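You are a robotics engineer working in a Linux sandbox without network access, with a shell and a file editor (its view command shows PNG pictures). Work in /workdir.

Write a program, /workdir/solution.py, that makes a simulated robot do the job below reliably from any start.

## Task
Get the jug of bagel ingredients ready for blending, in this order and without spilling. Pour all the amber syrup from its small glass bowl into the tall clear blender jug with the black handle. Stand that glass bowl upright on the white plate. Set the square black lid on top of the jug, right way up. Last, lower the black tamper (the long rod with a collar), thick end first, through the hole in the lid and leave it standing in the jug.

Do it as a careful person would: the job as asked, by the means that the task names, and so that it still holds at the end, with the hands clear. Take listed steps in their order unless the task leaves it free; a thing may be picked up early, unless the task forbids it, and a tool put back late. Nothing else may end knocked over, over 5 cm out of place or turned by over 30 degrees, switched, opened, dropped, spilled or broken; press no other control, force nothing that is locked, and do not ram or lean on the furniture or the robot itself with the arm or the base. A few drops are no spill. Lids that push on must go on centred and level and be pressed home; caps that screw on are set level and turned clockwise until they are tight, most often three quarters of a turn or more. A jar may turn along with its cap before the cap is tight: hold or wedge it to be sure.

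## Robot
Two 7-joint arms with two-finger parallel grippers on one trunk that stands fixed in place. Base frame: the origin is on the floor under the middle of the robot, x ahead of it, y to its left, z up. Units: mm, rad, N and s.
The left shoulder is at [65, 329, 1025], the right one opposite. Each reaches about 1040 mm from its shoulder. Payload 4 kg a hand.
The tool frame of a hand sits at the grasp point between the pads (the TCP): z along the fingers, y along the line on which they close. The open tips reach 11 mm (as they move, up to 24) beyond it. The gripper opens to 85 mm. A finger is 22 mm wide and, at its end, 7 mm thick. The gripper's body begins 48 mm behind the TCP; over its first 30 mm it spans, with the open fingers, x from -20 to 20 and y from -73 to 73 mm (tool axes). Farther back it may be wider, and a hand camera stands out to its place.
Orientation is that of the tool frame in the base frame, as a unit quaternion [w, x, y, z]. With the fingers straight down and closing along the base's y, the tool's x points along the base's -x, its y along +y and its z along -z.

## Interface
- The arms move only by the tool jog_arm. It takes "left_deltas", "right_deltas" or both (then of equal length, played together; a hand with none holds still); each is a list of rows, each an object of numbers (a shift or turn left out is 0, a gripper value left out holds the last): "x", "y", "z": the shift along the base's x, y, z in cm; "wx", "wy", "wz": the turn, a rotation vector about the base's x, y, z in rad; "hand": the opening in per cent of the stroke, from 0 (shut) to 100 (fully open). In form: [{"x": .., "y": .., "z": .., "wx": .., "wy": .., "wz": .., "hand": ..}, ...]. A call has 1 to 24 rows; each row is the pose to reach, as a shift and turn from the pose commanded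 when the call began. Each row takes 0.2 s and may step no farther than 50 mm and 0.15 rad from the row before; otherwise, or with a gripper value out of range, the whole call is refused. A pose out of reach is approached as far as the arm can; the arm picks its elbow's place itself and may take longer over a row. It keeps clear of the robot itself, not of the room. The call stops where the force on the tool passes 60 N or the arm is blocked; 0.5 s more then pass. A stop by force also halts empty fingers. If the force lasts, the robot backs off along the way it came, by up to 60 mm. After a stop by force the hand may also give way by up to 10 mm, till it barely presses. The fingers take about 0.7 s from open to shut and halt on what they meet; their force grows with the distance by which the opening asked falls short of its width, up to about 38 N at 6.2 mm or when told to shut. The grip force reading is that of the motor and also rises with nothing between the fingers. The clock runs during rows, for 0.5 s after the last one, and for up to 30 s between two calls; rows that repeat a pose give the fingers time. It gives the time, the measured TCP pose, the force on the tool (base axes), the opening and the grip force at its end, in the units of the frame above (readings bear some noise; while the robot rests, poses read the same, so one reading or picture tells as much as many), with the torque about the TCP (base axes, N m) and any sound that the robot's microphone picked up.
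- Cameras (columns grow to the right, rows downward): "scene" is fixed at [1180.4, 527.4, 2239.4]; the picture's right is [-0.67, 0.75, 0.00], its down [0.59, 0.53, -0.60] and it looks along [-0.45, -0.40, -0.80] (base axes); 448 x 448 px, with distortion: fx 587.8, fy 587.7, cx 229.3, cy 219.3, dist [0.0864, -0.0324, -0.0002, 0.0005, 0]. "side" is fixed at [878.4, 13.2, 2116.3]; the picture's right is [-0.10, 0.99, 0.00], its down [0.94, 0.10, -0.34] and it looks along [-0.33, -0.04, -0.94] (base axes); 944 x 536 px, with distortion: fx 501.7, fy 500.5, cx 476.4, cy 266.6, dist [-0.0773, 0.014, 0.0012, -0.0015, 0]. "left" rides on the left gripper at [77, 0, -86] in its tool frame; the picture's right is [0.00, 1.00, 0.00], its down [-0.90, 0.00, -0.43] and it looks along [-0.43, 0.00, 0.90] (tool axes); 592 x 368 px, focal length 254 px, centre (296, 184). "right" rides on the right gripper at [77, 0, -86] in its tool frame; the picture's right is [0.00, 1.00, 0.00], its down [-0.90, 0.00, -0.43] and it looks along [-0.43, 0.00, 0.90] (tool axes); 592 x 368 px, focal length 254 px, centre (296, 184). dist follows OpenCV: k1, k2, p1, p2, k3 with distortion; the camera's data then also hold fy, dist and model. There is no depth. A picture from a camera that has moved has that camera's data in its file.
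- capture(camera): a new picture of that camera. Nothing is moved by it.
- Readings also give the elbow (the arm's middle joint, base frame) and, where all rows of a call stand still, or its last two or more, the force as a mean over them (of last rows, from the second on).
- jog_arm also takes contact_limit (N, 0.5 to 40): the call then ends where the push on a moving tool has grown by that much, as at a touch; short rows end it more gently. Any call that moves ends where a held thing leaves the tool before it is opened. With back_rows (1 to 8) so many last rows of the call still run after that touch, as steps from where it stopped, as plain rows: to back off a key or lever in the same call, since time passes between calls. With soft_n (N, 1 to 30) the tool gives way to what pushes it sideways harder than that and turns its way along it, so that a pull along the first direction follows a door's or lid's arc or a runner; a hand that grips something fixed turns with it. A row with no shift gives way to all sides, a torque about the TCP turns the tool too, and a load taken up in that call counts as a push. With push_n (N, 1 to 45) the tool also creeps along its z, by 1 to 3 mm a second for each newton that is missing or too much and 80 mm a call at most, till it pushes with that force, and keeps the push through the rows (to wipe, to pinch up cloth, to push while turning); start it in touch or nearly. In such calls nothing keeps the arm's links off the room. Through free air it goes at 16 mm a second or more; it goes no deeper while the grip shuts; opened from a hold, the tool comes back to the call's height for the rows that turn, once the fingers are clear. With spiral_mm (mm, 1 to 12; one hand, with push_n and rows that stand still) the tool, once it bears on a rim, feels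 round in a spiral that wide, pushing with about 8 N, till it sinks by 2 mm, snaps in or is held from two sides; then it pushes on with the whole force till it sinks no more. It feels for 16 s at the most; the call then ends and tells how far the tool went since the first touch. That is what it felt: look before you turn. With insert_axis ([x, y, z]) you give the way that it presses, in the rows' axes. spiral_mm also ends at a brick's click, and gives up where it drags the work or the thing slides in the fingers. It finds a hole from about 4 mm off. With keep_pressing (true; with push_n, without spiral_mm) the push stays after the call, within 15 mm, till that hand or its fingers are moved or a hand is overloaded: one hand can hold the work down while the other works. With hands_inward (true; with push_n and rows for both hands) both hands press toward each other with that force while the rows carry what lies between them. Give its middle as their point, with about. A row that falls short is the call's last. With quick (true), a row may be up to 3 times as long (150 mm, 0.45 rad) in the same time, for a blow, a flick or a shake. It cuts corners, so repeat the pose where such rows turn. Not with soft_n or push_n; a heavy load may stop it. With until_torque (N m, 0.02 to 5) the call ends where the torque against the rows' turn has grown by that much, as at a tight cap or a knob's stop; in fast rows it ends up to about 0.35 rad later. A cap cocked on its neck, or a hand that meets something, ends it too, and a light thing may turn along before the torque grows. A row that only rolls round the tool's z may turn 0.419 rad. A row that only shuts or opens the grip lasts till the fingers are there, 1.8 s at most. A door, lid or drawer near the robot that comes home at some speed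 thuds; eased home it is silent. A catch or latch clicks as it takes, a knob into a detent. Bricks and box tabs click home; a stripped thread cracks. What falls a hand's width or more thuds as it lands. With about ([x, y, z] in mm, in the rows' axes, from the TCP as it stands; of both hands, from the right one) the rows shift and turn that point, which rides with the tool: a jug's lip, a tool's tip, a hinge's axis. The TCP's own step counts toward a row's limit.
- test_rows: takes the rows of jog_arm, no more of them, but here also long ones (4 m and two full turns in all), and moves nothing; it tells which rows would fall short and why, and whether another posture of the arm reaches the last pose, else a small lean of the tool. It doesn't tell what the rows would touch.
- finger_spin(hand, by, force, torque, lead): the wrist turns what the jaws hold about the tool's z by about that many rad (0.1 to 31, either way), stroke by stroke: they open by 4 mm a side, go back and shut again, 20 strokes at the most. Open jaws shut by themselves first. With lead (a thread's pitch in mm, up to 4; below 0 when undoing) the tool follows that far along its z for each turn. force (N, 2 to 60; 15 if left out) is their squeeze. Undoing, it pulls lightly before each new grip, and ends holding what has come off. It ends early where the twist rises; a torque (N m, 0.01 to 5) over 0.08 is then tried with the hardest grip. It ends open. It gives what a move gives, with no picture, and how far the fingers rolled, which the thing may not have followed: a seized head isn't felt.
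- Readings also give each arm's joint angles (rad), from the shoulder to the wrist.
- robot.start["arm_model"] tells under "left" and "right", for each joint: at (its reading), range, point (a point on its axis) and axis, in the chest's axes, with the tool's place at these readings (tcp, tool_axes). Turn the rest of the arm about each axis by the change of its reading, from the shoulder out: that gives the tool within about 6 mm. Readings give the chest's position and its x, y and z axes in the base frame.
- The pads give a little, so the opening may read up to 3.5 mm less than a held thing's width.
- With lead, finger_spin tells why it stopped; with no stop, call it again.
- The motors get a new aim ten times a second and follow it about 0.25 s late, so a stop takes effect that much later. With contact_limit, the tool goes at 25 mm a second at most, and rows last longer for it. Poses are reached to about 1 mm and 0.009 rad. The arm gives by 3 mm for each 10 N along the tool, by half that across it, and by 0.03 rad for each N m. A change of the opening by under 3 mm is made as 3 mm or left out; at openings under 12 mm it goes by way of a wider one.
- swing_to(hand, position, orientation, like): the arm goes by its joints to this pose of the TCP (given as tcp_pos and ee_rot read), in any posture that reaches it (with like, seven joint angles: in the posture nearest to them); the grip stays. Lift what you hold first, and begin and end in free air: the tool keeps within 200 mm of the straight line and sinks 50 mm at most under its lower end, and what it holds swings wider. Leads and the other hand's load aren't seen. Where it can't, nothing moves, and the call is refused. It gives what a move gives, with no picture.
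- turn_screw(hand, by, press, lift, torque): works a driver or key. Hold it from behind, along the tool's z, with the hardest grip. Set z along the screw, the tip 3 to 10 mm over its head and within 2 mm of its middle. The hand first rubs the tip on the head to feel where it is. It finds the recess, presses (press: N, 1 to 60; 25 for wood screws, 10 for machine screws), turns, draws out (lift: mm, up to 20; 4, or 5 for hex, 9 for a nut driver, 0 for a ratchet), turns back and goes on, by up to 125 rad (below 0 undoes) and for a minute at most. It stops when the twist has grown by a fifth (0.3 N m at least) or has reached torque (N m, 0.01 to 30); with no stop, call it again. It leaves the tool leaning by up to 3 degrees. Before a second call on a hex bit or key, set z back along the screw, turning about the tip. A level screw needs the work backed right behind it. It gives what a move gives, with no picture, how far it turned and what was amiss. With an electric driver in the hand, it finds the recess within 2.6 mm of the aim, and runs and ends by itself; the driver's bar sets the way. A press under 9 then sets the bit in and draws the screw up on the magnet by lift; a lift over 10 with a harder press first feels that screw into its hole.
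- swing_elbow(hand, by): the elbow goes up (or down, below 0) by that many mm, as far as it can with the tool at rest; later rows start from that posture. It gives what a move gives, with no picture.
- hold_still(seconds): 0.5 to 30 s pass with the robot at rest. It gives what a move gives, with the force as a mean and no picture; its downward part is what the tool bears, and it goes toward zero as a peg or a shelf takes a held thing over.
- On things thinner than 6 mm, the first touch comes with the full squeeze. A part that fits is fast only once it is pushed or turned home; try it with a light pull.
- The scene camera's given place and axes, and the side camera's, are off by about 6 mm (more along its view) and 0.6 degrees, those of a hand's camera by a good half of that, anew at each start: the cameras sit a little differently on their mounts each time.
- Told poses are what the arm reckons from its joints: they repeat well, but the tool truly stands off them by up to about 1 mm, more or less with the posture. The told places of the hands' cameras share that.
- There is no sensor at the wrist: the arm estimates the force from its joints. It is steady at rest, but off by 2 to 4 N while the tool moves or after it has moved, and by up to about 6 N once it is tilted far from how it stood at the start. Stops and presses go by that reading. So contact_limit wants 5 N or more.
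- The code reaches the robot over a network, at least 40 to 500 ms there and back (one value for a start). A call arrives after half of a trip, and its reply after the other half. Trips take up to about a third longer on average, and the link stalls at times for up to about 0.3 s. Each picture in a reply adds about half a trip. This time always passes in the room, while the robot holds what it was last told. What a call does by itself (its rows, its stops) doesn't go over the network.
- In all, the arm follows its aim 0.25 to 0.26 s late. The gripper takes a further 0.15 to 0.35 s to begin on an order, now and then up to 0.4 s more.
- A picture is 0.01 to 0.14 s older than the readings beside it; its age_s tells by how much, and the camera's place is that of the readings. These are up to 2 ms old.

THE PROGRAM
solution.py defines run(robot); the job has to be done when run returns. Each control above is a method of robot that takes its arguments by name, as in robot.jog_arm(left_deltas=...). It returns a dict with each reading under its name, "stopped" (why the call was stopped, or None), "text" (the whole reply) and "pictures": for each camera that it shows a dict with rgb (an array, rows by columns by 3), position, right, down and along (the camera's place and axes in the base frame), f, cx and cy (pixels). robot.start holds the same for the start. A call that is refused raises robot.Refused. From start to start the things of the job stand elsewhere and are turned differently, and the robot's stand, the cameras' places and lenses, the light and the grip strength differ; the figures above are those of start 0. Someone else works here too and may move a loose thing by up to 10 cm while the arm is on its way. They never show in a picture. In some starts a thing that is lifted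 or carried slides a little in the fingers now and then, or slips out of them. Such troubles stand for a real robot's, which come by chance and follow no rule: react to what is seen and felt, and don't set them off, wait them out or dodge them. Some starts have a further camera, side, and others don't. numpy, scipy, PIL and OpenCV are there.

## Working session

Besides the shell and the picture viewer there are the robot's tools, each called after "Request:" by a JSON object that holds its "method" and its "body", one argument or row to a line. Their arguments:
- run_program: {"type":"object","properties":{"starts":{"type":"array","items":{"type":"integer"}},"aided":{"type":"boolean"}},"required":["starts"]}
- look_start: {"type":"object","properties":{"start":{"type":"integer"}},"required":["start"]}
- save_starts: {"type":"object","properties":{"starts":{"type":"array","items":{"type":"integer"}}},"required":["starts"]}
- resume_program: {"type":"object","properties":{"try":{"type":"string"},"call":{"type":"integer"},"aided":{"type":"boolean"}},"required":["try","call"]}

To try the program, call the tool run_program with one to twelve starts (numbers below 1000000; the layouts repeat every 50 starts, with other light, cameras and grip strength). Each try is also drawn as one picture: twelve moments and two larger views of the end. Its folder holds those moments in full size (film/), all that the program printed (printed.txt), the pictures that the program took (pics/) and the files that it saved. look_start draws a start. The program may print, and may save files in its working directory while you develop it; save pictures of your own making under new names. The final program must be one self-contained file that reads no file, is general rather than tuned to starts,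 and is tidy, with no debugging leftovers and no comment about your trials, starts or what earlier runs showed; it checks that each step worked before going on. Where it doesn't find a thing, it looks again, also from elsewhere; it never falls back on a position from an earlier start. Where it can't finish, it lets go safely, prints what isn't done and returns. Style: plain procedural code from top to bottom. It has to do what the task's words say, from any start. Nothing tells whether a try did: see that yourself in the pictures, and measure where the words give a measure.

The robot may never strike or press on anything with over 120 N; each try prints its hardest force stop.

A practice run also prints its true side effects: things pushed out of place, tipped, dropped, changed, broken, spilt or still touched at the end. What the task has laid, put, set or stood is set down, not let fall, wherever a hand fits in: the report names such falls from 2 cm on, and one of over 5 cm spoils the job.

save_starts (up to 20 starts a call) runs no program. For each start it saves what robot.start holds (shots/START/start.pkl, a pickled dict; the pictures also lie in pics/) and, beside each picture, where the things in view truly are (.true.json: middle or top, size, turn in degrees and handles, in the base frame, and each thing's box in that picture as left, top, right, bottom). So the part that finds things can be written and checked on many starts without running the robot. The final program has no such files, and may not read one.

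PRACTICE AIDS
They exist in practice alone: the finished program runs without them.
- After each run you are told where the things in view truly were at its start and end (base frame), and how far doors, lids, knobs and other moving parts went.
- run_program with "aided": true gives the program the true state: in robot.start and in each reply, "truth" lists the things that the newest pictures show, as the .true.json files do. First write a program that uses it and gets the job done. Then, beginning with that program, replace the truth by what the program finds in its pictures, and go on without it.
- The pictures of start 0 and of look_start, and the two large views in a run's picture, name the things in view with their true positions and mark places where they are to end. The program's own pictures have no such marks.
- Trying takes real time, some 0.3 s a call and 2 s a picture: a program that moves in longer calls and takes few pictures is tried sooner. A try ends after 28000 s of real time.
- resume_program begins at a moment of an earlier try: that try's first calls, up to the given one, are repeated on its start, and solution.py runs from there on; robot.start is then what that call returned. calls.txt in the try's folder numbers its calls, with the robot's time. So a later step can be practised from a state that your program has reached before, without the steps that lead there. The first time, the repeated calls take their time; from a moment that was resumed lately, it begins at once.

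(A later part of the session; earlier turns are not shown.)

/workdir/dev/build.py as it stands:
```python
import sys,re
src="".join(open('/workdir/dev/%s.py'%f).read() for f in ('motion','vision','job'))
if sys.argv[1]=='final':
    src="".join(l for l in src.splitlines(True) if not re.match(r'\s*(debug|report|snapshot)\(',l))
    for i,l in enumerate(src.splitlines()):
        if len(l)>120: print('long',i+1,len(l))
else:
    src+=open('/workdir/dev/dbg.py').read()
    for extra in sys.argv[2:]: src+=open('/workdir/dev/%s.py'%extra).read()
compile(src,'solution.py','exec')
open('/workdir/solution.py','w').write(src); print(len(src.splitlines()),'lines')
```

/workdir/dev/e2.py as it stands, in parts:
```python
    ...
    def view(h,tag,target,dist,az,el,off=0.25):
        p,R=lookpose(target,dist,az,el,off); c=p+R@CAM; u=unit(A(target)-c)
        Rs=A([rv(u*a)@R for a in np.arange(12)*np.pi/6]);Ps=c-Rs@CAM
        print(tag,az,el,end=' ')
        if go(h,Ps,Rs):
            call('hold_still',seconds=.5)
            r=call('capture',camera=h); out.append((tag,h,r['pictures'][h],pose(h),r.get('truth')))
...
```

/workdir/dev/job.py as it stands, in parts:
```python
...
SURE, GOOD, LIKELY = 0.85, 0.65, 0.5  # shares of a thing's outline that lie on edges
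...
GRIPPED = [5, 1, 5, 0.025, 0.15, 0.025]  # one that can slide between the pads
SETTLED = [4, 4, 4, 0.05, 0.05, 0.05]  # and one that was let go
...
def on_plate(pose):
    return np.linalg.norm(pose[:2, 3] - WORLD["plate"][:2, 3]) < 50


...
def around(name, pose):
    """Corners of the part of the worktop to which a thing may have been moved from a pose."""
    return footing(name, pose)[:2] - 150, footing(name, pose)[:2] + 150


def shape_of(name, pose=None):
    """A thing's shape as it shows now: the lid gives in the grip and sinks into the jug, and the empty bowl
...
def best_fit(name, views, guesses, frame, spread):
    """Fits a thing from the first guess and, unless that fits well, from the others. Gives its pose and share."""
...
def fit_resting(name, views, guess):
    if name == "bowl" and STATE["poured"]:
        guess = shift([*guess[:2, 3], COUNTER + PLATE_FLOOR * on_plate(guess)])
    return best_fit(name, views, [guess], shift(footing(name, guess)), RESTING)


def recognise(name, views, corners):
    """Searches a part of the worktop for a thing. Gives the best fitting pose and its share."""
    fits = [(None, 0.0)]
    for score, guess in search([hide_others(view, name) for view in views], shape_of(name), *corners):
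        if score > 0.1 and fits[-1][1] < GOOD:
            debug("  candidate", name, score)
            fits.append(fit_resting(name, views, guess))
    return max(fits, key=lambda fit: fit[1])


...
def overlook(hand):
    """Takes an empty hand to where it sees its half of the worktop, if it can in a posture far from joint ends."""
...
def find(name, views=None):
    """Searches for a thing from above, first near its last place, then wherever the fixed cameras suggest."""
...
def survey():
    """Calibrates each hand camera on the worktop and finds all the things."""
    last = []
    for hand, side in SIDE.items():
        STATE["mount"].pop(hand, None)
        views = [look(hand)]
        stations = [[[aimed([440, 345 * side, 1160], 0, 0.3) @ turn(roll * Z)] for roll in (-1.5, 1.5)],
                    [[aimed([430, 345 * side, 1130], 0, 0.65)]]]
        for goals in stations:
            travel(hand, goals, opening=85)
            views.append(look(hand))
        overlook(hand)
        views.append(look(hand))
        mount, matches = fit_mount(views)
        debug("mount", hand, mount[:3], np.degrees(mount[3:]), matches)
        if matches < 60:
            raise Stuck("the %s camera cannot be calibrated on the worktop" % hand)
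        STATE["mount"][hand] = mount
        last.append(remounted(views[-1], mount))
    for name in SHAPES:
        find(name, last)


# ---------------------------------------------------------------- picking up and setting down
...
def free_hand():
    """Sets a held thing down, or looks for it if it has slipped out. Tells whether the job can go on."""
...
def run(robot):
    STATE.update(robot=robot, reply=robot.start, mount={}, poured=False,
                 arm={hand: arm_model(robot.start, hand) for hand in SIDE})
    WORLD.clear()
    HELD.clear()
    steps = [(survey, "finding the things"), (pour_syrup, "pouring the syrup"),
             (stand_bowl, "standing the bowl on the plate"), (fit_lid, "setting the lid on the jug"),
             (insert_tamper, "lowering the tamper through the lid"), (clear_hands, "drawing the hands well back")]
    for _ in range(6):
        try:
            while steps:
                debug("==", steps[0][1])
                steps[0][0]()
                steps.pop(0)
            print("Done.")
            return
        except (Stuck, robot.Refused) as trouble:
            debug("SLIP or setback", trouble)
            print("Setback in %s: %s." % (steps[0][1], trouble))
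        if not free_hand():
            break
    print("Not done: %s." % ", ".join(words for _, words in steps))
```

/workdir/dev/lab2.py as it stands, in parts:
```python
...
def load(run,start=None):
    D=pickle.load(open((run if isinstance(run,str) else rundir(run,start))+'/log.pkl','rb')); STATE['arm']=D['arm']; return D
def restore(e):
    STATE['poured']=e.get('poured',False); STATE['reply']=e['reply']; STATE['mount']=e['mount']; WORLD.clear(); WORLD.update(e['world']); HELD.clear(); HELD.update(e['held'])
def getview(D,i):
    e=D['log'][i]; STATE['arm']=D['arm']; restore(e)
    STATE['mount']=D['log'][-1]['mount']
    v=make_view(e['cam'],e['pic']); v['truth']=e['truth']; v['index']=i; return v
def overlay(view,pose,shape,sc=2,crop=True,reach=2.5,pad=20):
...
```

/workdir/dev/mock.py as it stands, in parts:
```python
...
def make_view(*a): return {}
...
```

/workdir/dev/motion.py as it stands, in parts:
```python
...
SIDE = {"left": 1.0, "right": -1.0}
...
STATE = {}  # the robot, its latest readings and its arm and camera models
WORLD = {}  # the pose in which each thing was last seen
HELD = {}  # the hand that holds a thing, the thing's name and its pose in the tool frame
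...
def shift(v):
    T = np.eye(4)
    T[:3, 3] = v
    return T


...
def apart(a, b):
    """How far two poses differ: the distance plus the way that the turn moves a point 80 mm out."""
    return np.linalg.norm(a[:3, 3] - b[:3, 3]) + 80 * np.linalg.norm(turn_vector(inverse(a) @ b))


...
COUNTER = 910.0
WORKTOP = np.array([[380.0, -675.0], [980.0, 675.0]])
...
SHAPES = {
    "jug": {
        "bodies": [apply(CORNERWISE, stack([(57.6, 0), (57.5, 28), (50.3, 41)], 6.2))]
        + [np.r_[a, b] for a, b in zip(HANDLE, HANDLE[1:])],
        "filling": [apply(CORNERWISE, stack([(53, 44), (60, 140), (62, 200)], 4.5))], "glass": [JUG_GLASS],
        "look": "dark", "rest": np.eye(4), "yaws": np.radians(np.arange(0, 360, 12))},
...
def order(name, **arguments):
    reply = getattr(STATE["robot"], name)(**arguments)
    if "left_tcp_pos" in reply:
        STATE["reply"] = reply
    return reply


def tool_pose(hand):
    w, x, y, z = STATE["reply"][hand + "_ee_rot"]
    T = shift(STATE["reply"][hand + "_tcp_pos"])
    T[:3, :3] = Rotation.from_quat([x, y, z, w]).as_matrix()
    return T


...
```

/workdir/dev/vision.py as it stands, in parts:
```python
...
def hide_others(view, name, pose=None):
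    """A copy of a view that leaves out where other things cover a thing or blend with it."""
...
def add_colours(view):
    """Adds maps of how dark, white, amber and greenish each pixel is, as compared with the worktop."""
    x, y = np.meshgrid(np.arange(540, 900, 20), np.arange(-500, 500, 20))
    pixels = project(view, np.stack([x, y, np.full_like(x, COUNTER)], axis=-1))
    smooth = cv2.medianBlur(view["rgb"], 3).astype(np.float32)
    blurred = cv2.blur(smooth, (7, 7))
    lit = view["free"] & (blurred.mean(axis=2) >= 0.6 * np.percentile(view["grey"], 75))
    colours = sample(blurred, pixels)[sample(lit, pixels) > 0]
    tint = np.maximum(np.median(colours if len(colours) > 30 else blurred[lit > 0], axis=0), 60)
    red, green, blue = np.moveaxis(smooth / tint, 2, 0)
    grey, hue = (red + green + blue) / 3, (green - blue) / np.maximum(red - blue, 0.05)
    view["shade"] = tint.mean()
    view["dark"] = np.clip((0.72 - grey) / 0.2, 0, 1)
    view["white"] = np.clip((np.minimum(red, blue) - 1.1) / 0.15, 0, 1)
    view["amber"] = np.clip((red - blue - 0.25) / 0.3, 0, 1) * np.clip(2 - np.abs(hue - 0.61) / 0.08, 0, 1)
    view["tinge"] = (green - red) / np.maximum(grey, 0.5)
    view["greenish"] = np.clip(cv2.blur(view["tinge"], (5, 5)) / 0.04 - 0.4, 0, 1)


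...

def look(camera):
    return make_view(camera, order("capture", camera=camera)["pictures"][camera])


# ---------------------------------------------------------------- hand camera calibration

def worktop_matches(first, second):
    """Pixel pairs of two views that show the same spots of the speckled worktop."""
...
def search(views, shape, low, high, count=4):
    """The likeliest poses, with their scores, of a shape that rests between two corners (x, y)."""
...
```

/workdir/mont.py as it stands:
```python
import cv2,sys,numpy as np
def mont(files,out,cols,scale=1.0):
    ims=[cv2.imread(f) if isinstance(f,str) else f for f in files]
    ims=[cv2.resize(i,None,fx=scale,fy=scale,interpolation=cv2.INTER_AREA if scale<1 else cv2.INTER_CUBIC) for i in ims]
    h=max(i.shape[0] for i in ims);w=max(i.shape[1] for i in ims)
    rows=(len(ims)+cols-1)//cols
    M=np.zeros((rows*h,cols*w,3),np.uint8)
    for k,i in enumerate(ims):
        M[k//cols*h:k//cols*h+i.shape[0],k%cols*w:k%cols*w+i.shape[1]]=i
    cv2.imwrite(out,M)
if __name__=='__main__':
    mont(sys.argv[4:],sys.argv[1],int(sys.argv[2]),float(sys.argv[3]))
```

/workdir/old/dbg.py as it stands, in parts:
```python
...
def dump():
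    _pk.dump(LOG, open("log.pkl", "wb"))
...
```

```bash
cd /workdir; cat > dev/t30.py <<'E'
exec(open('/workdir/dev/lab2.py').read())
import re
rows=[]
for d in sorted(glob.glob('/workdir/runs/0*_start*')):
    if not os.path.exists(d+'/log.pkl'): continue
    try: D=load(d)
    except Exception as e: continue
    if 'reports' not in D: continue
    for r in D['reports']:
        if r['name']=='bowl' and r.get('poured') and not r['held']:
            rows.append((os.path.basename(d),r['views'],round(r['share'],2),r['pose'][:3,3].round(0),np.linalg.norm(r['pose'][:2,3]-r['world']['plate'][:2,3]).round(0)))
for r in rows: print(*r)
E
python dev/t30.py
```

```text
017_start0 [19] 0.71 [829. 167. 917.] 1.0
017_start2 [19] 0.84 [829. 168. 917.] 2.0
017_start3 [19] 0.67 [828. 169. 917.] 1.0
017_start4 [19] 0.83 [831. 267. 917.] 1.0
017_start6 [19] 0.51 [783. 319. 917.] 2.0
018_start10 [19] 0.7 [779. 217. 917.] 1.0
018_start11 [19] 0.83 [781. 119. 917.] 2.0
018_start12 [19] 0.9 [731. 168. 917.] 1.0
018_start13 [19] 0.66 [828. 168. 917.] 2.0
018_start14 [19] 0.88 [781. 218. 917.] 2.0
018_start15 [19] 0.81 [781. 169. 917.] 0.0
018_start16 [19] 0.68 [730. 217. 917.] 1.0
018_start17 [19] 0.71 [828. 167. 917.] 1.0
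018_start18 [19] 0.83 [831. 268. 917.] 1.0
018_start19 [19] 0.71 [832. 170. 917.] 1.0
018_start20 [19] 0.77 [833. 170. 917.] 2.0
018_start9 [19] 0.84 [830. 167. 917.] 1.0
019_start21 [19] 0.75 [879. 217. 917.] 2.0
019_start22 [19] 0.79 [830. 168. 917.] 1.0
019_start23 [19] 0.81 [828. 168. 917.] 1.0
019_start24 [19] 0.78 [830. 168. 917.] 1.0
019_start25 [19] 0.79 [780. 168. 917.] 1.0
019_start26 [19] 0.8 [781. 116. 917.] 1.0
019_start27 [19] 0.81 [781. 217. 917.] 2.0
019_start28 [19] 0.72 [781. 318. 917.] 2.0
019_start29 [19] 0.83 [831. 167. 917.] 1.0
019_start30 [19] 0.72 [777. 117. 917.] 2.0
019_start31 [19] 0.73 [884. 219. 917.] 1.0
019_start32 [19] 0.8 [880. 217. 917.] 2.0
020_start1 [19] 0.78 [832. 168. 917.] 1.0
020_start33 [19] 0.32 [833. 172. 917.] 3.0
020_start33 [20] 0.59 [837. 167. 917.] 5.0
020_start34 [19] 0.94 [781. 116. 917.] 1.0
020_start35 [23] 0.83 [780. 119. 917.] 2.0
020_start36 [19, 20] 0.28 [829. 151. 910.] 18.0
020_start36 [19, 20] 0.12 [798. 226. 910.] 64.0
020_start36 [19, 20] 0.24 [850. 163. 910.] 22.0
020_start36 [19, 20] 0.36 [ 980. -355.  910.] 546.0
020_start36 [19, 20] 0.21 [ 782. -562.  910.] 733.0
020_start36 [19, 20] 0.0 [825. 230. 910.] 60.0
020_start36 [22] 0.19 [420. -43. 910.] 462.0
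020_start36 [22] 0.32 [ 421. -189.  910.] 544.0
020_start36 [22] 0.35 [ 545. -323.  910.] 569.0
020_start36 [22] 0.0 [ 550. -105.  910.] 392.0
020_start36 [23] 0.32 [ 977. -354.  910.] 544.0
020_start36 [23] 0.19 [1023. -419.  910.] 620.0
020_start36 [24] 0.18 [841. 239. 910.] 70.0
020_start36 [24] 0.4 [826. 159. 910.] 11.0
020_start36 [24] 0.21 [771. 218. 910.] 76.0
020_start36 [26] 0.19 [837. 246. 910.] 76.0
020_start36 [26] 0.39 [826. 160. 910.] 11.0
020_start36 [27] 0.32 [ 961. -423.  910.] 607.0
020_start36 [27] 0.24 [ 722. -566.  910.] 744.0
020_start36 [27] 0.11 [ 795. -571.  910.] 742.0
020_start36 [28] 0.0 [530.  85. 910.] 311.0
020_start37 [25] 0.73 [806.  79. 917.] 27.0
020_start38 [19] 0.61 [829.  66. 917.] 2.0
020_start39 [19] 0.85 [731. 218. 917.] 1.0
020_start5 [16, 17] 0.99 [551.  86. 910.] 280.0
020_start5 [18] 1.0 [551.  86. 910.] 280.0
020_start5 [19] 0.33 [550.  87. 910.] 282.0
020_start5 [19] 0.0 [526. -49. 910.] 327.0
020_start5 [19] 0.0 [416. 111. 910.] 417.0
020_start5 [19] 0.25 [555. 143. 910.] 285.0
020_start5 [20, 21] 0.97 [535. 162. 910.] 310.0
020_start5 [22] 1.0 [535. 162. 910.] 310.0
020_start5 [23] 1.0 [535. 162. 910.] 309.0
020_start5 [33] 0.59 [829.  66. 917.] 2.0
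021_start57 [19] 1.0 [782. 215. 917.] 3.0
021_start58 [19] 0.96 [781. 219. 917.] 0.0
021_start60 [21] 1.0 [782. 219. 917.] 2.0
021_start61 [16, 17] 1.0 [582.  65. 910.] 206.0
021_start61 [18] 1.0 [582.  65. 910.] 205.0
021_start61 [19] 1.0 [583.  65. 910.] 205.0
021_start61 [29] 1.0 [783. 120. 917.] 2.0
021_start62 [21] 0.97 [732. 165. 917.] 2.0
021_start63 [21] 1.0 [831. 168. 917.] 1.0
021_start64 [19] 0.96 [783. 218. 917.] 1.0
021_start83 [19, 20] 0.84 [832. 165. 917.] 4.0
021_start86 [21, 22] 0.74 [830. 152. 917.] 16.0
021_start87 [21] 0.99 [832.  68. 917.] 2.0
022_start2 [19] 1.0 [832. 166. 917.] 1.0
022_start3 [19] 1.0 [832. 168. 917.] 1.0
022_start4 [19] 1.0 [836. 270. 917.] 3.0
023_start3 [19] 0.99 [833. 169. 917.] 2.0
024_start50 [19] 1.0 [831. 170. 917.] 3.0
024_start51 [21] 1.0 [831. 169. 917.] 1.0
024_start52 [19] 1.0 [830. 164. 917.] 3.0
024_start53 [21] 0.89 [832. 167. 917.] 2.0
024_start54 [21] 1.0 [833. 269. 917.] 2.0
024_start55 [19] 1.0 [832.  65. 917.] 3.0
024_start56 [19] 0.94 [786. 321. 917.] 2.0
024_start59 [19] 1.0 [830. 169. 917.] 1.0
024_start65 [19] 1.0 [779. 168. 917.] 1.0
024_start66 [23] 1.0 [733. 220. 917.] 1.0
024_start67 [21] 1.0 [834. 167. 917.] 1.0
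024_start68 [19] 1.0 [834. 263. 917.] 7.0
025_start70 [21] 0.97 [834. 169. 917.] 4.0
025_start71 [19] 1.0 [882. 218. 917.] 2.0
025_start72 [19] 1.0 [833. 168. 917.] 2.0
025_start73 [19] 1.0 [831. 167. 917.] 2.0
025_start74 [19] 1.0 [830. 168. 917.] 1.0
025_start75 [19] 1.0 [781. 166. 917.] 3.0
025_start76 [19] 1.0 [781. 119. 917.] 1.0
025_start77 [19] 1.0 [780. 216. 917.] 2.0
025_start78 [21] 1.0 [783. 324. 917.] 3.0
025_start79 [21] 1.0 [834. 166. 917.] 3.0
025_start80 [21] 1.0 [783. 121. 917.] 2.0
026_start106 [19] 1.0 [782. 319. 917.] 2.0
026_start119 [19] 1.0 [834. 168. 917.] 2.0
026_start128 [19] 1.0 [781. 318. 917.] 1.0
026_start69 [19] 0.99 [830. 167. 917.] 2.0
026_start81 [19] 1.0 [884. 219. 917.] 3.0
026_start82 [21] 1.0 [883. 220. 917.] 2.0
026_start84 [19] 1.0 [782. 117. 917.] 1.0
026_start85 [21] 1.0 [780. 117. 917.] 2.0
026_start88 [19] 1.0 [832.  64. 917.] 2.0
026_start89 [19] 1.0 [731. 217. 917.] 2.0
027_start100 [19] 1.0 [833. 168. 917.] 2.0
027_start101 [19] 1.0 [830. 168. 917.] 1.0
027_start102 [19] 1.0 [831. 166. 917.] 2.0
027_start103 [21] 1.0 [832. 168. 917.] 4.0
027_start104 [19] 1.0 [833. 267. 917.] 2.0
027_start105 [21] 1.0 [835.  70. 917.] 3.0
027_start107 [19] 1.0 [781. 217. 917.] 2.0
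027_start108 [19] 0.89 [783. 219. 917.] 3.0
027_start109 [21] 0.99 [833. 168. 917.] 3.0
027_start110 [19] 1.0 [780. 218. 917.] 1.0
027_start111 [19] 1.0 [781. 117. 917.] 1.0
027_start112 [19] 1.0 [731. 168. 917.] 1.0
029_start117 [21] 1.0 [832. 170. 917.] 1.0
029_start82 [19] 1.0 [883. 219. 917.] 1.0
030_start117 [21] 0.92 [837. 160. 917.] 11.0
030_start69 [21] 1.0 [830. 168. 917.] 1.0
030_start82 [21] 1.0 [858. 225. 917.] 24.0
030_start85 [21] 1.0 [781. 113. 917.] 6.0
032_start127 [19] 1.0 [781. 217. 917.] 2.0
032_start130 [19] 1.0 [780. 117. 917.] 3.0
```

```bash
cd /workdir; cat runs/031_start127/pics/063_left.json; cat > dev/t31.py <<'E'
exec(open('/workdir/dev/lab2.py').read())
from PIL import Image
D=load(32,127)
e=D['log'][19]
print({k:v for k,v in e['pic'].items() if k!='rgb'})
j=json.load(open('/workdir/runs/031_start127/pics/063_left.json'))
pic=dict(j); pic['rgb']=np.array(Image.open('/workdir/runs/031_start127/pics/063_left.png').convert('RGB'))
ims=[]
for p in (e['pic'],pic):
    restore(e)
    v=make_view('left',p)
    pose,share=fit_resting('bowl',[v],WORLD['bowl'])
    print(pose[:3,3],share,v['shade'])
    ims.append(overlay(v,pose,shape_of('bowl',pose),3,500))
    t=np.clip(v['tinge']*2000+100,0,255).astype(np.uint8)
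    ims.append(cv2.resize(cv2.cvtColor(t,cv2.COLOR_GRAY2BGR)[60:320,130:390],(500,500)))
    print(p['rgb'][170,170],p['rgb'][150,240],p['rgb'][170,340])
mont(ims,'/workdir/v/a.png',2)
E
python dev/t31.py
```

```text
{"position": [694.9, 245.4, 1149.7], "right": [-0.8599, -0.4968, -0.1179], "down": [-0.4501, 0.8465, -0.2845], "along": [0.2411, -0.1915, -0.9514], "f": 253.8, "cx": 296.0, "cy": 184.0, "age_s": 0.104}{'position': array([ 694.1,  247.9, 1149.7]), 'right': array([-0.86, -0.51, -0.11]), 'down': array([-0.46,  0.84, -0.3 ]), 'along': array([ 0.25, -0.2 , -0.95]), 'f': 253.8, 'cx': 296.0, 'cy': 184.0, 'age_s': 0.103}
[780.81 216.68 917.  ] 1.0 179.85478
[243 236 233] [205 206 196] [222 211 200]
[779.1  217.61 917.  ] 0.504424778761062 202.21765
[255 255 255] [228 230 219] [253 241 230]
```

View /workdir/v/a.png

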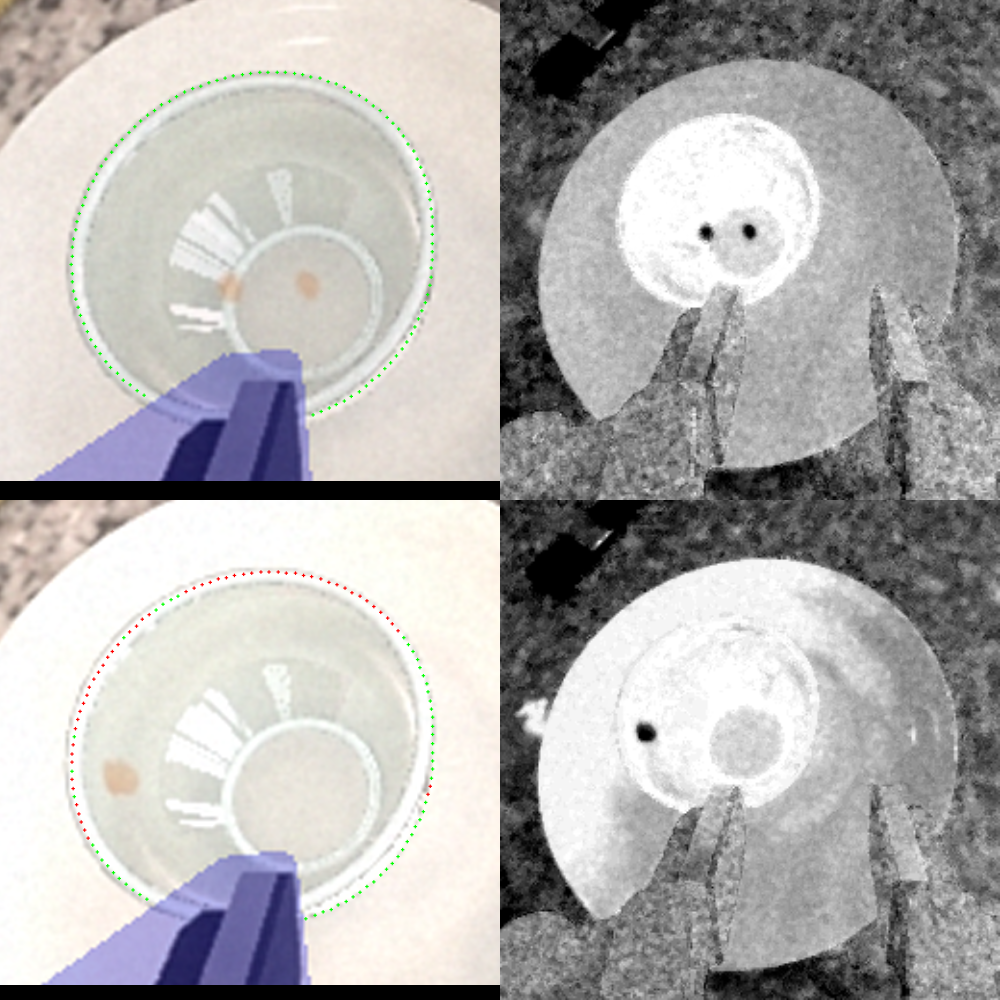

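```bash
cd /workdir; cat > dev/t32.py <<'E'
exec(open('/workdir/dev/lab2.py').read())
from multiprocessing import Pool
def job(d):
    D=load(d)
    if 'reports' not in D: return None
    out=[]
    for i,e in enumerate(D['log']):
        v=getview(D,i)
        out.append((e['cam'],round(float(v['shade'])),round(float(e['pic']['rgb'].mean()))))
    return os.path.basename(d),out
ds=[d for d in sorted(glob.glob('/workdir/runs/0*_start*')) if os.path.exists(d+'/log.pkl') and int(os.path.basename(d)[:3])>=24]
with Pool(8) as p: R=p.map(job,ds)
allv=[]
for n,o in R:
    s=np.array([x[1] for x in o]); allv.append(s)
    print(n,s.min(),int(np.median(s)),s.max(),'first',s[:8],'argmax',s.argmax())
E
nproc; time python dev/t32.py | awk 'NR%2==0'
```

```text
2
024_start51 141 166 211 first [181 172 168 180 174 150 152 161] argmax 17
024_start53 135 164 190 first [168 179 185 169 144 135 169 163] argmax 14
024_start55 136 163 186 first [164 172 163 179 176 159 163 151] argmax 15
024_start59 135 157 179 first [151 153 137 160 148 153 148 166] argmax 33
024_start66 134 153 185 first [163 151 167 153 157 141 159 150] argmax 10
024_start68 138 162 181 first [173 146 151 156 171 162 171 163] argmax 42
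025_start70 109 149 181 first [139 125 122 131 175 168 169 165] argmax 42
025_start72 135 165 189 first [146 145 156 148 167 182 167 168] argmax 29
025_start74 135 166 201 first [178 168 173 167 144 159 174 166] argmax 33
025_start76 134 163 184 first [168 175 165 161 163 161 171 156] argmax 19
025_start78 132 158 191 first [160 161 161 167 147 147 146 152] argmax 20
025_start80 140 157 193 first [181 156 156 163 154 151 155 162] argmax 17
026_start119 134 154 175 first [161 167 159 151 165 160 159 164] argmax 12
026_start69 133 166 206 first [182 193 184 166 177 154 151 149] argmax 12
026_start82 142 159 193 first [154 158 166 185 168 153 162 152] argmax 41
026_start85 137 159 180 first [170 159 171 161 170 163 159 146] argmax 21
026_start89 129 154 193 first [167 157 164 146 147 159 153 160] argmax 15
027_start101 136 169 212 first [160 166 147 155 186 166 187 182] argmax 25
027_start103 136 164 188 first [150 162 171 168 157 164 158 159] argmax 17
027_start105 139 157 176 first [153 151 157 157 173 165 167 159] argmax 33
027_start108 145 168 192 first [185 171 165 175 165 164 167 175] argmax 19
027_start110 138 162 207 first [176 150 165 168 169 141 159 165] argmax 33
027_start112 139 166 186 first [174 168 172 163 180 168 177 152] argmax 15
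029_start82 142 161 185 first [155 159 167 185 167 153 162 152] argmax 3
030_start69 131 160 213 first [182 193 184 166 178 154 151 150] argmax 17
030_start85 139 161 179 first [170 160 170 161 169 163 156 146] argmax 14
032_start130 137 168 206 first [185 206 188 184 148 160 152 137] argmax 1
real	0m40.977s
user	1m17.452s
sys	0m2.307s
```

```bash
cd /workdir; cat > dev/t33.py <<'E'
exec(open('/workdir/dev/lab2.py').read())
from multiprocessing import Pool
def gained(D,i,level):
    v=getview(D,i)
    if not level: return v
    e=D['log'][i]; p=dict(e['pic']); p['rgb']=np.clip(p['rgb']*(level/v['shade']),0,255).astype(np.uint8)
    return make_view(e['cam'],p)
def job(d):
    D=load(d); out=[]
    for r in D['reports']:
        if r['share']<0.5: continue
        for level in (0,115,212,225):
            V=[gained(D,i,level if k==0 else 0) for k,i in enumerate(r['views'])]; restore(r)
            held=r['held'].get('name')==r['name']
            g=shift([1.5,-1.5,0])@r['pose']
            if held:
                pose,share=best_fit(r['name'],V,[r['pose']],tool_pose(HELD['hand']),GRIPPED)
            elif r['name'] in ('lid','tamper') and r['pose'][2,3]>COUNTER+70 and len(V)==2:
                pose,share=best_fit(r['name'],V,[g],g,SETTLED)
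            else: pose,share=fit_resting(r['name'],V,g)
            kind=r['name']+('_held' if held else '_up' if r['pose'][2,3]>COUNTER+70 else '')+('_poured' if r['poured'] and r['name']=='bowl' else '')
            out.append((kind,level,share,apart(pose,r['pose']),os.path.basename(d),r['views']))
    return out
if __name__=='__main__':
    ds=[d for d in sorted(glob.glob('/workdir/runs/0*_start*')) if os.path.exists(d+'/log.pkl') and int(os.path.basename(d)[:3])>=24][::int(sys.argv[1])]
    with Pool(2) as p: R=sum(p.map(job,ds),[])
    pickle.dump(R,open('/workdir/v/t33.pkl','wb'))
    for kind in sorted({r[0] for r in R}):
        for level in (0,115,212,225):
            s=np.array([(r[2],r[3]) for r in R if r[0]==kind and r[1]==level])
            print('%-18s %3d n%3d share min %.2f p5 %.2f med %.2f  <.5: %d  err med %.1f p95 %.1f max %.1f'%(kind,level,len(s),s[:,0].min(),np.percentile(s[:,0],5),np.median(s[:,0]),(s[:,0]<.5).sum(),np.median(s[:,1]),np.percentile(s[:,1],95),s[:,1].max()))
E
time python dev/t33.py 3
```

```text
bowl                 0 n 54 share min 0.81 p5 0.92 med 1.00  <.5: 0  err med 0.1 p95 0.2 max 0.3
bowl               115 n 54 share min 0.81 p5 0.92 med 1.00  <.5: 0  err med 0.1 p95 0.2 max 0.3
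bowl               212 n 54 share min 0.83 p5 0.91 med 1.00  <.5: 0  err med 0.2 p95 0.5 max 0.6
bowl               225 n 54 share min 0.81 p5 0.90 med 0.98  <.5: 0  err med 0.3 p95 0.5 max 0.7
bowl_held            0 n 45 share min 0.82 p5 0.95 med 1.00  <.5: 0  err med 0.7 p95 2.5 max 4.9
bowl_held          115 n 45 share min 0.82 p5 0.95 med 1.00  <.5: 0  err med 0.8 p95 2.5 max 4.9
bowl_held          212 n 45 share min 0.82 p5 0.83 med 0.95  <.5: 0  err med 1.0 p95 2.9 max 4.7
bowl_held          225 n 45 share min 0.75 p5 0.78 med 0.90  <.5: 0  err med 1.5 p95 3.8 max 5.0
bowl_held_poured     0 n 51 share min 0.79 p5 0.83 med 0.95  <.5: 0  err med 0.9 p95 1.9 max 3.2
bowl_held_poured   115 n 51 share min 0.79 p5 0.83 med 0.95  <.5: 0  err med 0.8 p95 1.9 max 3.6
bowl_held_poured   212 n 51 share min 0.30 p5 0.42 med 0.80  <.5: 3  err med 1.8 p95 5.9 max 11.3
bowl_held_poured   225 n 51 share min 0.00 p5 0.18 med 0.68  <.5: 10  err med 2.5 p95 28.7 max 32.7
bowl_poured          0 n 17 share min 0.89 p5 0.91 med 1.00  <.5: 0  err med 0.1 p95 4.3 max 5.0
bowl_poured        115 n 17 share min 0.88 p5 0.92 med 1.00  <.5: 0  err med 0.5 p95 3.1 max 5.7
bowl_poured        212 n 17 share min 0.00 p5 0.12 med 0.69  <.5: 4  err med 5.8 p95 13.0 max 16.2
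bowl_poured        225 n 17 share min 0.00 p5 0.00 med 0.48  <.5: 10  err med 6.4 p95 21.1 max 24.1
jug                  0 n135 share min 0.62 p5 0.68 med 0.89  <.5: 0  err med 0.0 p95 0.3 max 1.5
jug                115 n135 share min 0.62 p5 0.67 med 0.89  <.5: 0  err med 0.0 p95 0.4 max 1.5
jug                212 n135 share min 0.62 p5 0.68 med 0.89  <.5: 0  err med 0.1 p95 0.4 max 2.0
jug                225 n135 share min 0.62 p5 0.67 med 0.88  <.5: 0  err med 0.1 p95 0.5 max 1.7
lid                  0 n 56 share min 0.84 p5 0.90 med 0.96  <.5: 0  err med 0.0 p95 0.0 max 0.1
lid                115 n 56 share min 0.84 p5 0.90 med 0.96  <.5: 0  err med 0.0 p95 0.1 max 0.1
lid                212 n 56 share min 0.84 p5 0.90 med 0.96  <.5: 0  err med 0.0 p95 0.1 max 0.2
lid                225 n 56 share min 0.84 p5 0.87 med 0.96  <.5: 0  err med 0.0 p95 0.2 max 0.6
lid_held             0 n 55 share min 0.77 p5 0.84 med 0.98  <.5: 0  err med 0.3 p95 1.1 max 4.0
lid_held           115 n 55 share min 0.77 p5 0.84 med 0.98  <.5: 0  err med 0.3 p95 1.1 max 4.0
lid_held           212 n 55 share min 0.78 p5 0.84 med 0.98  <.5: 0  err med 0.3 p95 1.2 max 4.0
lid_held           225 n 55 share min 0.79 p5 0.84 med 0.98  <.5: 0  err med 0.4 p95 1.1 max 4.0
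lid_up               0 n 72 share min 0.53 p5 0.61 med 0.88  <.5: 0  err med 2.0 p95 5.2 max 6.2
lid_up             115 n 72 share min 0.53 p5 0.61 med 0.89  <.5: 0  err med 2.0 p95 5.2 max 6.2
lid_up             212 n 72 share min 0.53 p5 0.62 med 0.89  <.5: 0  err med 2.1 p95 5.2 max 5.6
lid_up             225 n 72 share min 0.53 p5 0.62 med 0.89  <.5: 0  err med 2.2 p95 5.0 max 5.2
plate                0 n 69 share min 0.78 p5 0.91 med 1.00  <.5: 0  err med 0.8 p95 3.7 max 6.5
plate              115 n 69 share min 0.78 p5 0.91 med 1.00  <.5: 0  err med 0.8 p95 3.7 max 6.5
plate              212 n 69 share min 0.75 p5 0.83 med 0.99  <.5: 0  err med 1.0 p95 3.7 max 6.4
plate              225 n 69 share min 0.70 p5 0.79 med 0.98  <.5: 0  err med 1.3 p95 3.6 max 6.6
tamper               0 n 52 share min 0.71 p5 0.80 med 0.92  <.5: 0  err med 0.0 p95 0.0 max 0.1
tamper             115 n 52 share min 0.71 p5 0.80 med 0.92  <.5: 0  err med 0.0 p95 0.1 max 0.2
tamper             212 n 52 share min 0.71 p5 0.80 med 0.93  <.5: 0  err med 0.0 p95 0.1 max 0.3
tamper             225 n 52 share min 0.71 p5 0.80 med 0.93  <.5: 0  err med 0.0 p95 0.1 max 0.2
tamper_held          0 n 72 share min 0.74 p5 0.75 med 0.90  <.5: 0  err med 1.1 p95 5.3 max 15.3
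tamper_held        115 n 72 share min 0.74 p5 0.75 med 0.90  <.5: 0  err med 1.1 p95 5.3 max 7.3
tamper_held        212 n 72 share min 0.74 p5 0.75 med 0.90  <.5: 0  err med 1.3 p95 5.5 max 7.2
tamper_held        225 n 72 share min 0.74 p5 0.75 med 0.90  <.5: 0  err med 1.4 p95 5.9 max 7.2
tamper_up            0 n 17 share min 0.77 p5 0.78 med 0.88  <.5: 0  err med 2.4 p95 3.8 max 3.9
tamper_up          115 n 17 share min 0.77 p5 0.78 med 0.88  <.5: 0  err med 2.4 p95 3.8 max 3.9
tamper_up          212 n 17 share min 0.77 p5 0.78 med 0.88  <.5: 0  err med 2.4 p95 3.8 max 3.9
tamper_up          225 n 17 share min 0.77 p5 0.78 med 0.88  <.5: 0  err med 2.3 p95 3.8 max 3.9
real	2m19.250s
user	4m13.478s
sys	0m1.774s
```

```bash
cd /workdir; cat > dev/t34.py <<'E'
exec(open('/workdir/dev/lab2.py').read())
ds=[d for d in sorted(glob.glob('/workdir/runs/0*_start*')) if os.path.exists(d+'/log.pkl') and int(os.path.basename(d)[:3])>=21]
S=[]
for d in ds:
    D=load(d)
    L=D['log']
    same=[]
    for i in range(1,len(L)):
        for j in range(max(0,i-3),i):
            if L[i]['cam']==L[j]['cam'] and np.allclose(L[i]['pic']['position'],L[j]['pic']['position'],atol=.3) and L[i]['n']-L[j]['n']<=2:
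                same.append((j,i,round(L[j]['pic']['rgb'].mean()),round(L[i]['pic']['rgb'].mean())))
    if len(S)<12: print(os.path.basename(d),same)
    for r in D['reports']:
        if r['name']=='bowl' and r['poured'] and r['share']>0.7 and len(r['views'])==1 and np.linalg.norm(r['pose'][:2,3]-r['world']['plate'][:2,3])<45:
            e=dict(L[r['views'][0]]); e['mount']=L[-1]['mount']
            S.append(dict(run=os.path.basename(d),arm=D['arm'],e=e,r=r))
pickle.dump(S,open('/workdir/v/bowlset.pkl','wb')); print(len(S),sum(not s['r']['held'] for s in S))
E
python dev/t34.py
```

```text
021_start57 [(13, 14, 113, 122), (33, 34, 120, 136), (38, 39, 119, 115), (43, 44, 126, 121), (48, 49, 116, 129), (53, 54, 117, 127), (58, 59, 126, 117), (63, 64, 123, 133), (68, 69, 127, 115), (73, 74, 128, 123), (78, 79, 131, 125)]
021_start58 [(13, 14, 119, 114), (32, 33, 129, 128)]
021_start60 [(15, 16, 117, 132), (41, 42, 133, 140)]
266 65
```

```bash
cd /workdir; cat > dev/t35.py <<'E'
exec(open('/workdir/dev/lab2.py').read())
S=[s for s in pickle.load(open('/workdir/v/bowlset.pkl','rb')) if not s['r']['held']]
def view_of(s,level):
    STATE['arm']=s['arm']; restore(s['e']); v=make_view(s['e']['cam'],s['e']['pic'])
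    if level:
        p=dict(s['e']['pic']); p['rgb']=np.clip(p['rgb']*(level/v['shade']),0,255).astype(np.uint8); v=make_view(s['e']['cam'],p)
    return v
def v0(v): pass
def mk(k,clip):
    def f(v):
        sm=cv2.medianBlur(v['rgb'],3).astype(np.float32)
        t=v['tinge']-k*sm[...,0]/v['shade']
        if clip: t=t-clip*np.clip((sm[...,0]-246)/6,0,1)
        v['tinge']=t
    return f
VAR={'now':v0,'k.1':mk(.1,0),'k.2':mk(.2,0),'k.4':mk(.4,0),'c.03':mk(0,.03),'c.06':mk(0,.06),'k.1c.04':mk(.1,.04)}
res={}
for s in S:
    for level in (0,200,212,225):
        v=view_of(s,level); restore(s['r'])
        for n,f in VAR.items():
            w=dict(v); f(w)
            pose,share=fit_resting('bowl',[w],shift([2,-2,0])@s['r']['pose'])
            res.setdefault((n,level),[]).append((share,np.linalg.norm(pose[:3,3]-s['r']['pose'][:3,3])))
for k in sorted(res):
    s=np.array(res[k]); print('%-9s %3d share min %.2f p5 %.2f med %.2f  <.5: %d  err med %.1f p95 %.1f max %.1f'%(*k,s[:,0].min(),np.percentile(s[:,0],5),np.median(s[:,0]),(s[:,0]<.5).sum(),np.median(s[:,1]),np.percentile(s[:,1],95),s[:,1].max()))
E
time python dev/t35.py
```

```text
c.03        0 share min 0.89 p5 0.91 med 1.00  <.5: 0  err med 0.0 p95 0.5 max 1.0
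c.03      200 share min 0.52 p5 0.62 med 0.82  <.5: 0  err med 2.2 p95 4.1 max 4.8
c.03      212 share min 0.24 p5 0.37 med 0.77  <.5: 11  err med 2.8 p95 6.1 max 30.3
c.03      225 share min 0.00 p5 0.14 med 0.45  <.5: 38  err med 4.3 p95 12.1 max 27.5
c.06        0 share min 0.83 p5 0.89 med 1.00  <.5: 0  err med 0.0 p95 0.8 max 1.5
c.06      200 share min 0.57 p5 0.71 med 0.83  <.5: 0  err med 2.1 p95 3.9 max 4.3
c.06      212 share min 0.29 p5 0.46 med 0.78  <.5: 6  err med 2.8 p95 5.4 max 5.9
c.06      225 share min 0.00 p5 0.15 med 0.49  <.5: 33  err med 4.2 p95 10.0 max 27.7
k.1         0 share min 0.80 p5 0.95 med 1.00  <.5: 0  err med 0.4 p95 0.6 max 0.8
k.1       200 share min 0.23 p5 0.42 med 0.80  <.5: 4  err med 2.2 p95 4.7 max 30.1
k.1       212 share min 0.10 p5 0.14 med 0.73  <.5: 16  err med 2.6 p95 9.3 max 30.2
k.1       225 share min 0.00 p5 0.00 med 0.44  <.5: 44  err med 4.2 p95 17.2 max 27.7
k.1c.04     0 share min 0.80 p5 0.89 med 1.00  <.5: 0  err med 0.4 p95 0.8 max 1.3
k.1c.04   200 share min 0.57 p5 0.70 med 0.82  <.5: 0  err med 2.1 p95 4.0 max 4.3
k.1c.04   212 share min 0.25 p5 0.46 med 0.78  <.5: 9  err med 2.7 p95 5.5 max 6.3
k.1c.04   225 share min 0.00 p5 0.15 med 0.48  <.5: 35  err med 4.3 p95 10.1 max 28.9
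k.2         0 share min 0.76 p5 0.85 med 1.00  <.5: 0  err med 0.6 p95 1.1 max 1.3
k.2       200 share min 0.28 p5 0.58 med 0.81  <.5: 3  err med 2.1 p95 4.7 max 9.9
k.2       212 share min 0.19 p5 0.28 med 0.75  <.5: 15  err med 2.5 p95 7.3 max 28.7
k.2       225 share min 0.00 p5 0.00 med 0.43  <.5: 42  err med 4.3 p95 18.0 max 27.6
k.4         0 share min 0.77 p5 0.79 med 0.99  <.5: 0  err med 0.9 p95 1.6 max 2.7
k.4       200 share min 0.59 p5 0.65 med 0.81  <.5: 0  err med 2.1 p95 4.1 max 4.7
k.4       212 share min 0.16 p5 0.33 med 0.77  <.5: 13  err med 2.4 p95 7.1 max 9.0
k.4       225 share min 0.00 p5 0.02 med 0.45  <.5: 38  err med 4.2 p95 8.6 max 27.3
now         0 share min 0.90 p5 0.95 med 1.00  <.5: 0  err med 0.0 p95 0.1 max 0.1
now       200 share min 0.17 p5 0.35 med 0.79  <.5: 7  err med 2.4 p95 4.6 max 30.5
now       212 share min 0.00 p5 0.02 med 0.70  <.5: 19  err med 3.2 p95 9.5 max 30.1
now       225 share min 0.00 p5 0.00 med 0.42  <.5: 47  err med 4.2 p95 21.0 max 27.6
real	0m35.534s
user	0m35.404s
sys	0m0.319s
```

```bash
cd /workdir; cp dev/job.py old/job_v2.py; cp dev/vision.py old/vision_v2.py; python - <<'E'
import re
def sub(f,a,b):
    s=open(f).read(); assert s.count(a)==1,(a,s.count(a)); open(f,'w').write(s.replace(a,b))
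sub('dev/vision.py','''    view["tinge"] = (green - red) / np.maximum(grey, 0.5)
''','''    burnt_out = np.clip((smooth[..., 0] - 246) / 6, 0, 1)
    view["tinge"] = (green - red) / np.maximum(grey, 0.5) - 0.06 * burnt_out
''')
sub('dev/vision.py','''def look(camera):
    return make_view(camera, order("capture", camera=camera)["pictures"][camera])
''','''def look(camera):
    """A new view of a camera. A picture so bright that white things burn out is taken again."""
    views = []
    while len(views) < 3 and all(view["shade"] > 190 for view in views):
        views.append(make_view(camera, order("capture", camera=camera)["pictures"][camera]))
    return min(views, key=lambda view: view["shade"])
''')
sub('dev/job.py','''def recognise(name, views, corners):
''','''def is_other_bowl(pose):
    """Tells whether what looks like the emptied bowl is another glass bowl, which stood there from the first."""
    if on_plate(pose) or np.linalg.norm(pose[:2, 3] - STATE["first_poses"]["bowl"][:2, 3]) < 60:
        return False
    return fit_resting("bowl", STATE["first_views"], pose)[1] >= 0.8 * LIKELY


def recognise(name, views, corners):
''')
sub('dev/job.py','''            fits.append(fit_resting(name, views, guess))
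    return''','''            pose, share = fit_resting(name, views, guess)
            if not (name == "bowl" and STATE["poured"] and is_other_bowl(pose)):
                fits.append((pose, share))
    return''')
sub('dev/job.py','''    for name in SHAPES:
        find(name, last)
''','''    for name in SHAPES:
        find(name, last)
    STATE.update(first_views=last, first_poses=dict(WORLD))
''')
sub('dev/job.py','''        if not free_hand():
            break
''','''        if not free_hand():
            break
        for hand in SIDE:
            with suppress(NoWay, robot.Refused):
                overlook(hand)
''')
E
cat > dev/t36.py <<'E'
exec(open('/workdir/dev/lab2.py').read())
from PIL import Image
VERB=True
def report(kind,name,pose,share,views): print('   fit',name,pose[:3,3].round(0),round(share,2))
D=load(32,127)
def pic(n):
    j=json.load(open('/workdir/runs/031_start127/pics/%s.json'%n)); j['rgb']=np.array(Image.open('/workdir/runs/031_start127/pics/%s.png'%n).convert('RGB')); return j
first=[getview(D,3),getview(D,7)]
r=[r for r in D['reports'] if r['name']=='bowl'][0]
STATE.update(first_views=first,first_poses={'bowl':r['pose']})
e=D['log'][19]; restore(e)
v=make_view('left',pic('063_left')); print('after release',fit_resting('bowl',[v],WORLD['bowl'])[1])
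print(recognise('bowl',[v],around('bowl',WORLD['bowl']))[1])
V=[]
for i,n in ((3,'067_left'),(7,'068_right')):
    STATE['reply']=D['log'][i]['reply']; V.append(make_view(n[4:],pic(n)))
restore(e)
p,s=recognise('bowl',V,around('bowl',WORLD['bowl'])); print('near',p is not None and p[:3,3],s)
p,s=recognise('bowl',V,WORKTOP); print('all',p is not None and p[:3,3],s)
E
python dev/t36.py
```

```text
   fit bowl [778. 219. 917.] 0.98
after release 0.9824561403508771
  candidate bowl 0.6236762867572
   fit bowl [778. 219. 917.] 0.98
0.9823008849557522
  candidate bowl 0.4165695334604273
   fit bowl [784. 218. 917.] 0.74
near [784.44 217.57 917.  ] 0.7384615384615385
  candidate bowl 0.5692988701081008
   fit bowl [951. -50. 910.] 0.5
   fit bowl [950. -48. 910.] 0.48
  candidate bowl 0.45062774846661313
   fit bowl [784. 218. 917.] 0.74
all [784.45 217.69 917.  ] 0.7384615384615385
```

```bash
cd /workdir; cat > dev/t37.py <<'E'
exec(open('/workdir/dev/lab2.py').read())
from multiprocessing import Pool
def job(d):
    D=load(d); out=[]
    rs=[r for r in D['reports'] if r['name']=='bowl']
    first=[getview(D,i) for i in rs[0]['views']]
    STATE.update(first_views=first,first_poses={'bowl':[r for r in rs if not r['poured'] and not r['held']][-1]['pose']})
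    for r in [r for r in rs if r['poured'] and not r['held']][-1:]:
        V=[getview(D,i) for i in r['views']]; restore(r)
        for score,guess in search([hide_others(v,'bowl') for v in V],shape_of('bowl'),*around('bowl',WORLD['bowl'])):
            if score>0.1:
                pose,share=fit_resting('bowl',V,guess)
                if share>=0.45 and not on_plate(pose):
                    out.append((os.path.basename(d),pose[:2,3].round(0),round(score,2),round(share,2),round(fit_resting('bowl',first,pose)[1],2),is_other_bowl(pose)))
    return out
ds=[d for d in sorted(glob.glob('/workdir/runs/0*_start*')) if os.path.exists(d+'/log.pkl') and int(os.path.basename(d)[:3])>=24]
with Pool(2) as p: R=sum(p.map(job,ds),[])
for r in R: print(*r)
print(len(ds))
E
time python dev/t37.py
```

```text
024_start50 [1027.  193.] 0.54 0.61 0.85 True
024_start51 [867.  33.] 0.31 0.46 0.52 True
026_start119 [1121.  230.] 0.53 0.48 0.0 False
026_start81 [1078.  250.] 0.46 0.46 0.88 True
026_start81 [1119.  206.] 0.17 0.48 0.0 False
027_start105 [858. -77.] 0.3 0.47 0.43 True
027_start109 [1126.  226.] 0.45 0.67 0.0 False
027_start109 [1079.  161.] 0.21 0.48 0.0 False
029_start117 [1127.  226.] 0.41 0.6 0.0 False
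54
real	0m6.383s
user	0m10.246s
sys	0m1.038s
```

```bash
cd /workdir; python - <<'E'
def sub(f,a,b):
    s=open(f).read(); assert s.count(a)==1,(a,s.count(a)); open(f,'w').write(s.replace(a,b))
sub('dev/job.py','''    return fit_resting("bowl", STATE["first_views"], pose)[1] >= 0.8 * LIKELY
''','''    return pose[0, 3] > WORKTOP[1, 0] or fit_resting("bowl", STATE["first_views"], pose)[1] >= 0.8 * LIKELY
''')
E
python dev/t37.py | tail -10; cat dev/mk.sh dev/mk2.sh; (time bash dev/mk.sh) 2>&1 | tail -12; python dev/build.py dev
```

```text
024_start50 [1027.  193.] 0.54 0.61 0.85 True
024_start51 [867.  33.] 0.31 0.46 0.52 True
026_start119 [1121.  230.] 0.53 0.48 0.0 True
026_start81 [1078.  250.] 0.46 0.46 0.88 True
026_start81 [1119.  206.] 0.17 0.48 0.0 True
027_start105 [858. -77.] 0.3 0.47 0.43 True
027_start109 [1126.  226.] 0.45 0.67 0.0 True
027_start109 [1079.  161.] 0.21 0.48 0.0 True
029_start117 [1127.  226.] 0.41 0.6 0.0 True
54
export OMP_NUM_THREADS=1 OPENBLAS_NUM_THREADS=1; N=${1:-160}; (python dev/mock.py "range(0,$N,2)" > /tmp/o1 2>&1 & python dev/mock.py "range(1,$N,2)" > /tmp/o2 2>&1; wait); cat /tmp/o1 /tmp/o2 | paste - - | sed 's/  */ /g; s/ 2 2 1 2 2 1//; s/Not done: .*back\./NOT DONE/' | cut -c1-190 | awk '/Setback/ || !/Done.*margin 0.[1-9]/'; grep -c Done /tmp/o1 /tmp/o2
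export OMP_NUM_THREADS=1 OPENBLAS_NUM_THREADS=1; T=/tmp/m$RANDOM; python dev/mock.py "${1:-range(0,160,2)}" > $T 2>&1; paste - - < $T | awk '{n++} /Setback/{s=s" "$1; ns++} !/Done/{f=f" "$1} /margin 0.0/{m++} / -1/{sh++} match($0,/ 10[4-9][0-9]/){p[substr($0,RSTART+3,2)]++} END{print n" cases; setbacks "ns":"s"; failed:"f"; low margin "m"; short "sh; for(k in p) printf " pitch%s:%d",k,p[k]}'
Still running in the background as job /tmp/bash_jobs.1000/833b495bf4e4 (pid 9714).
```

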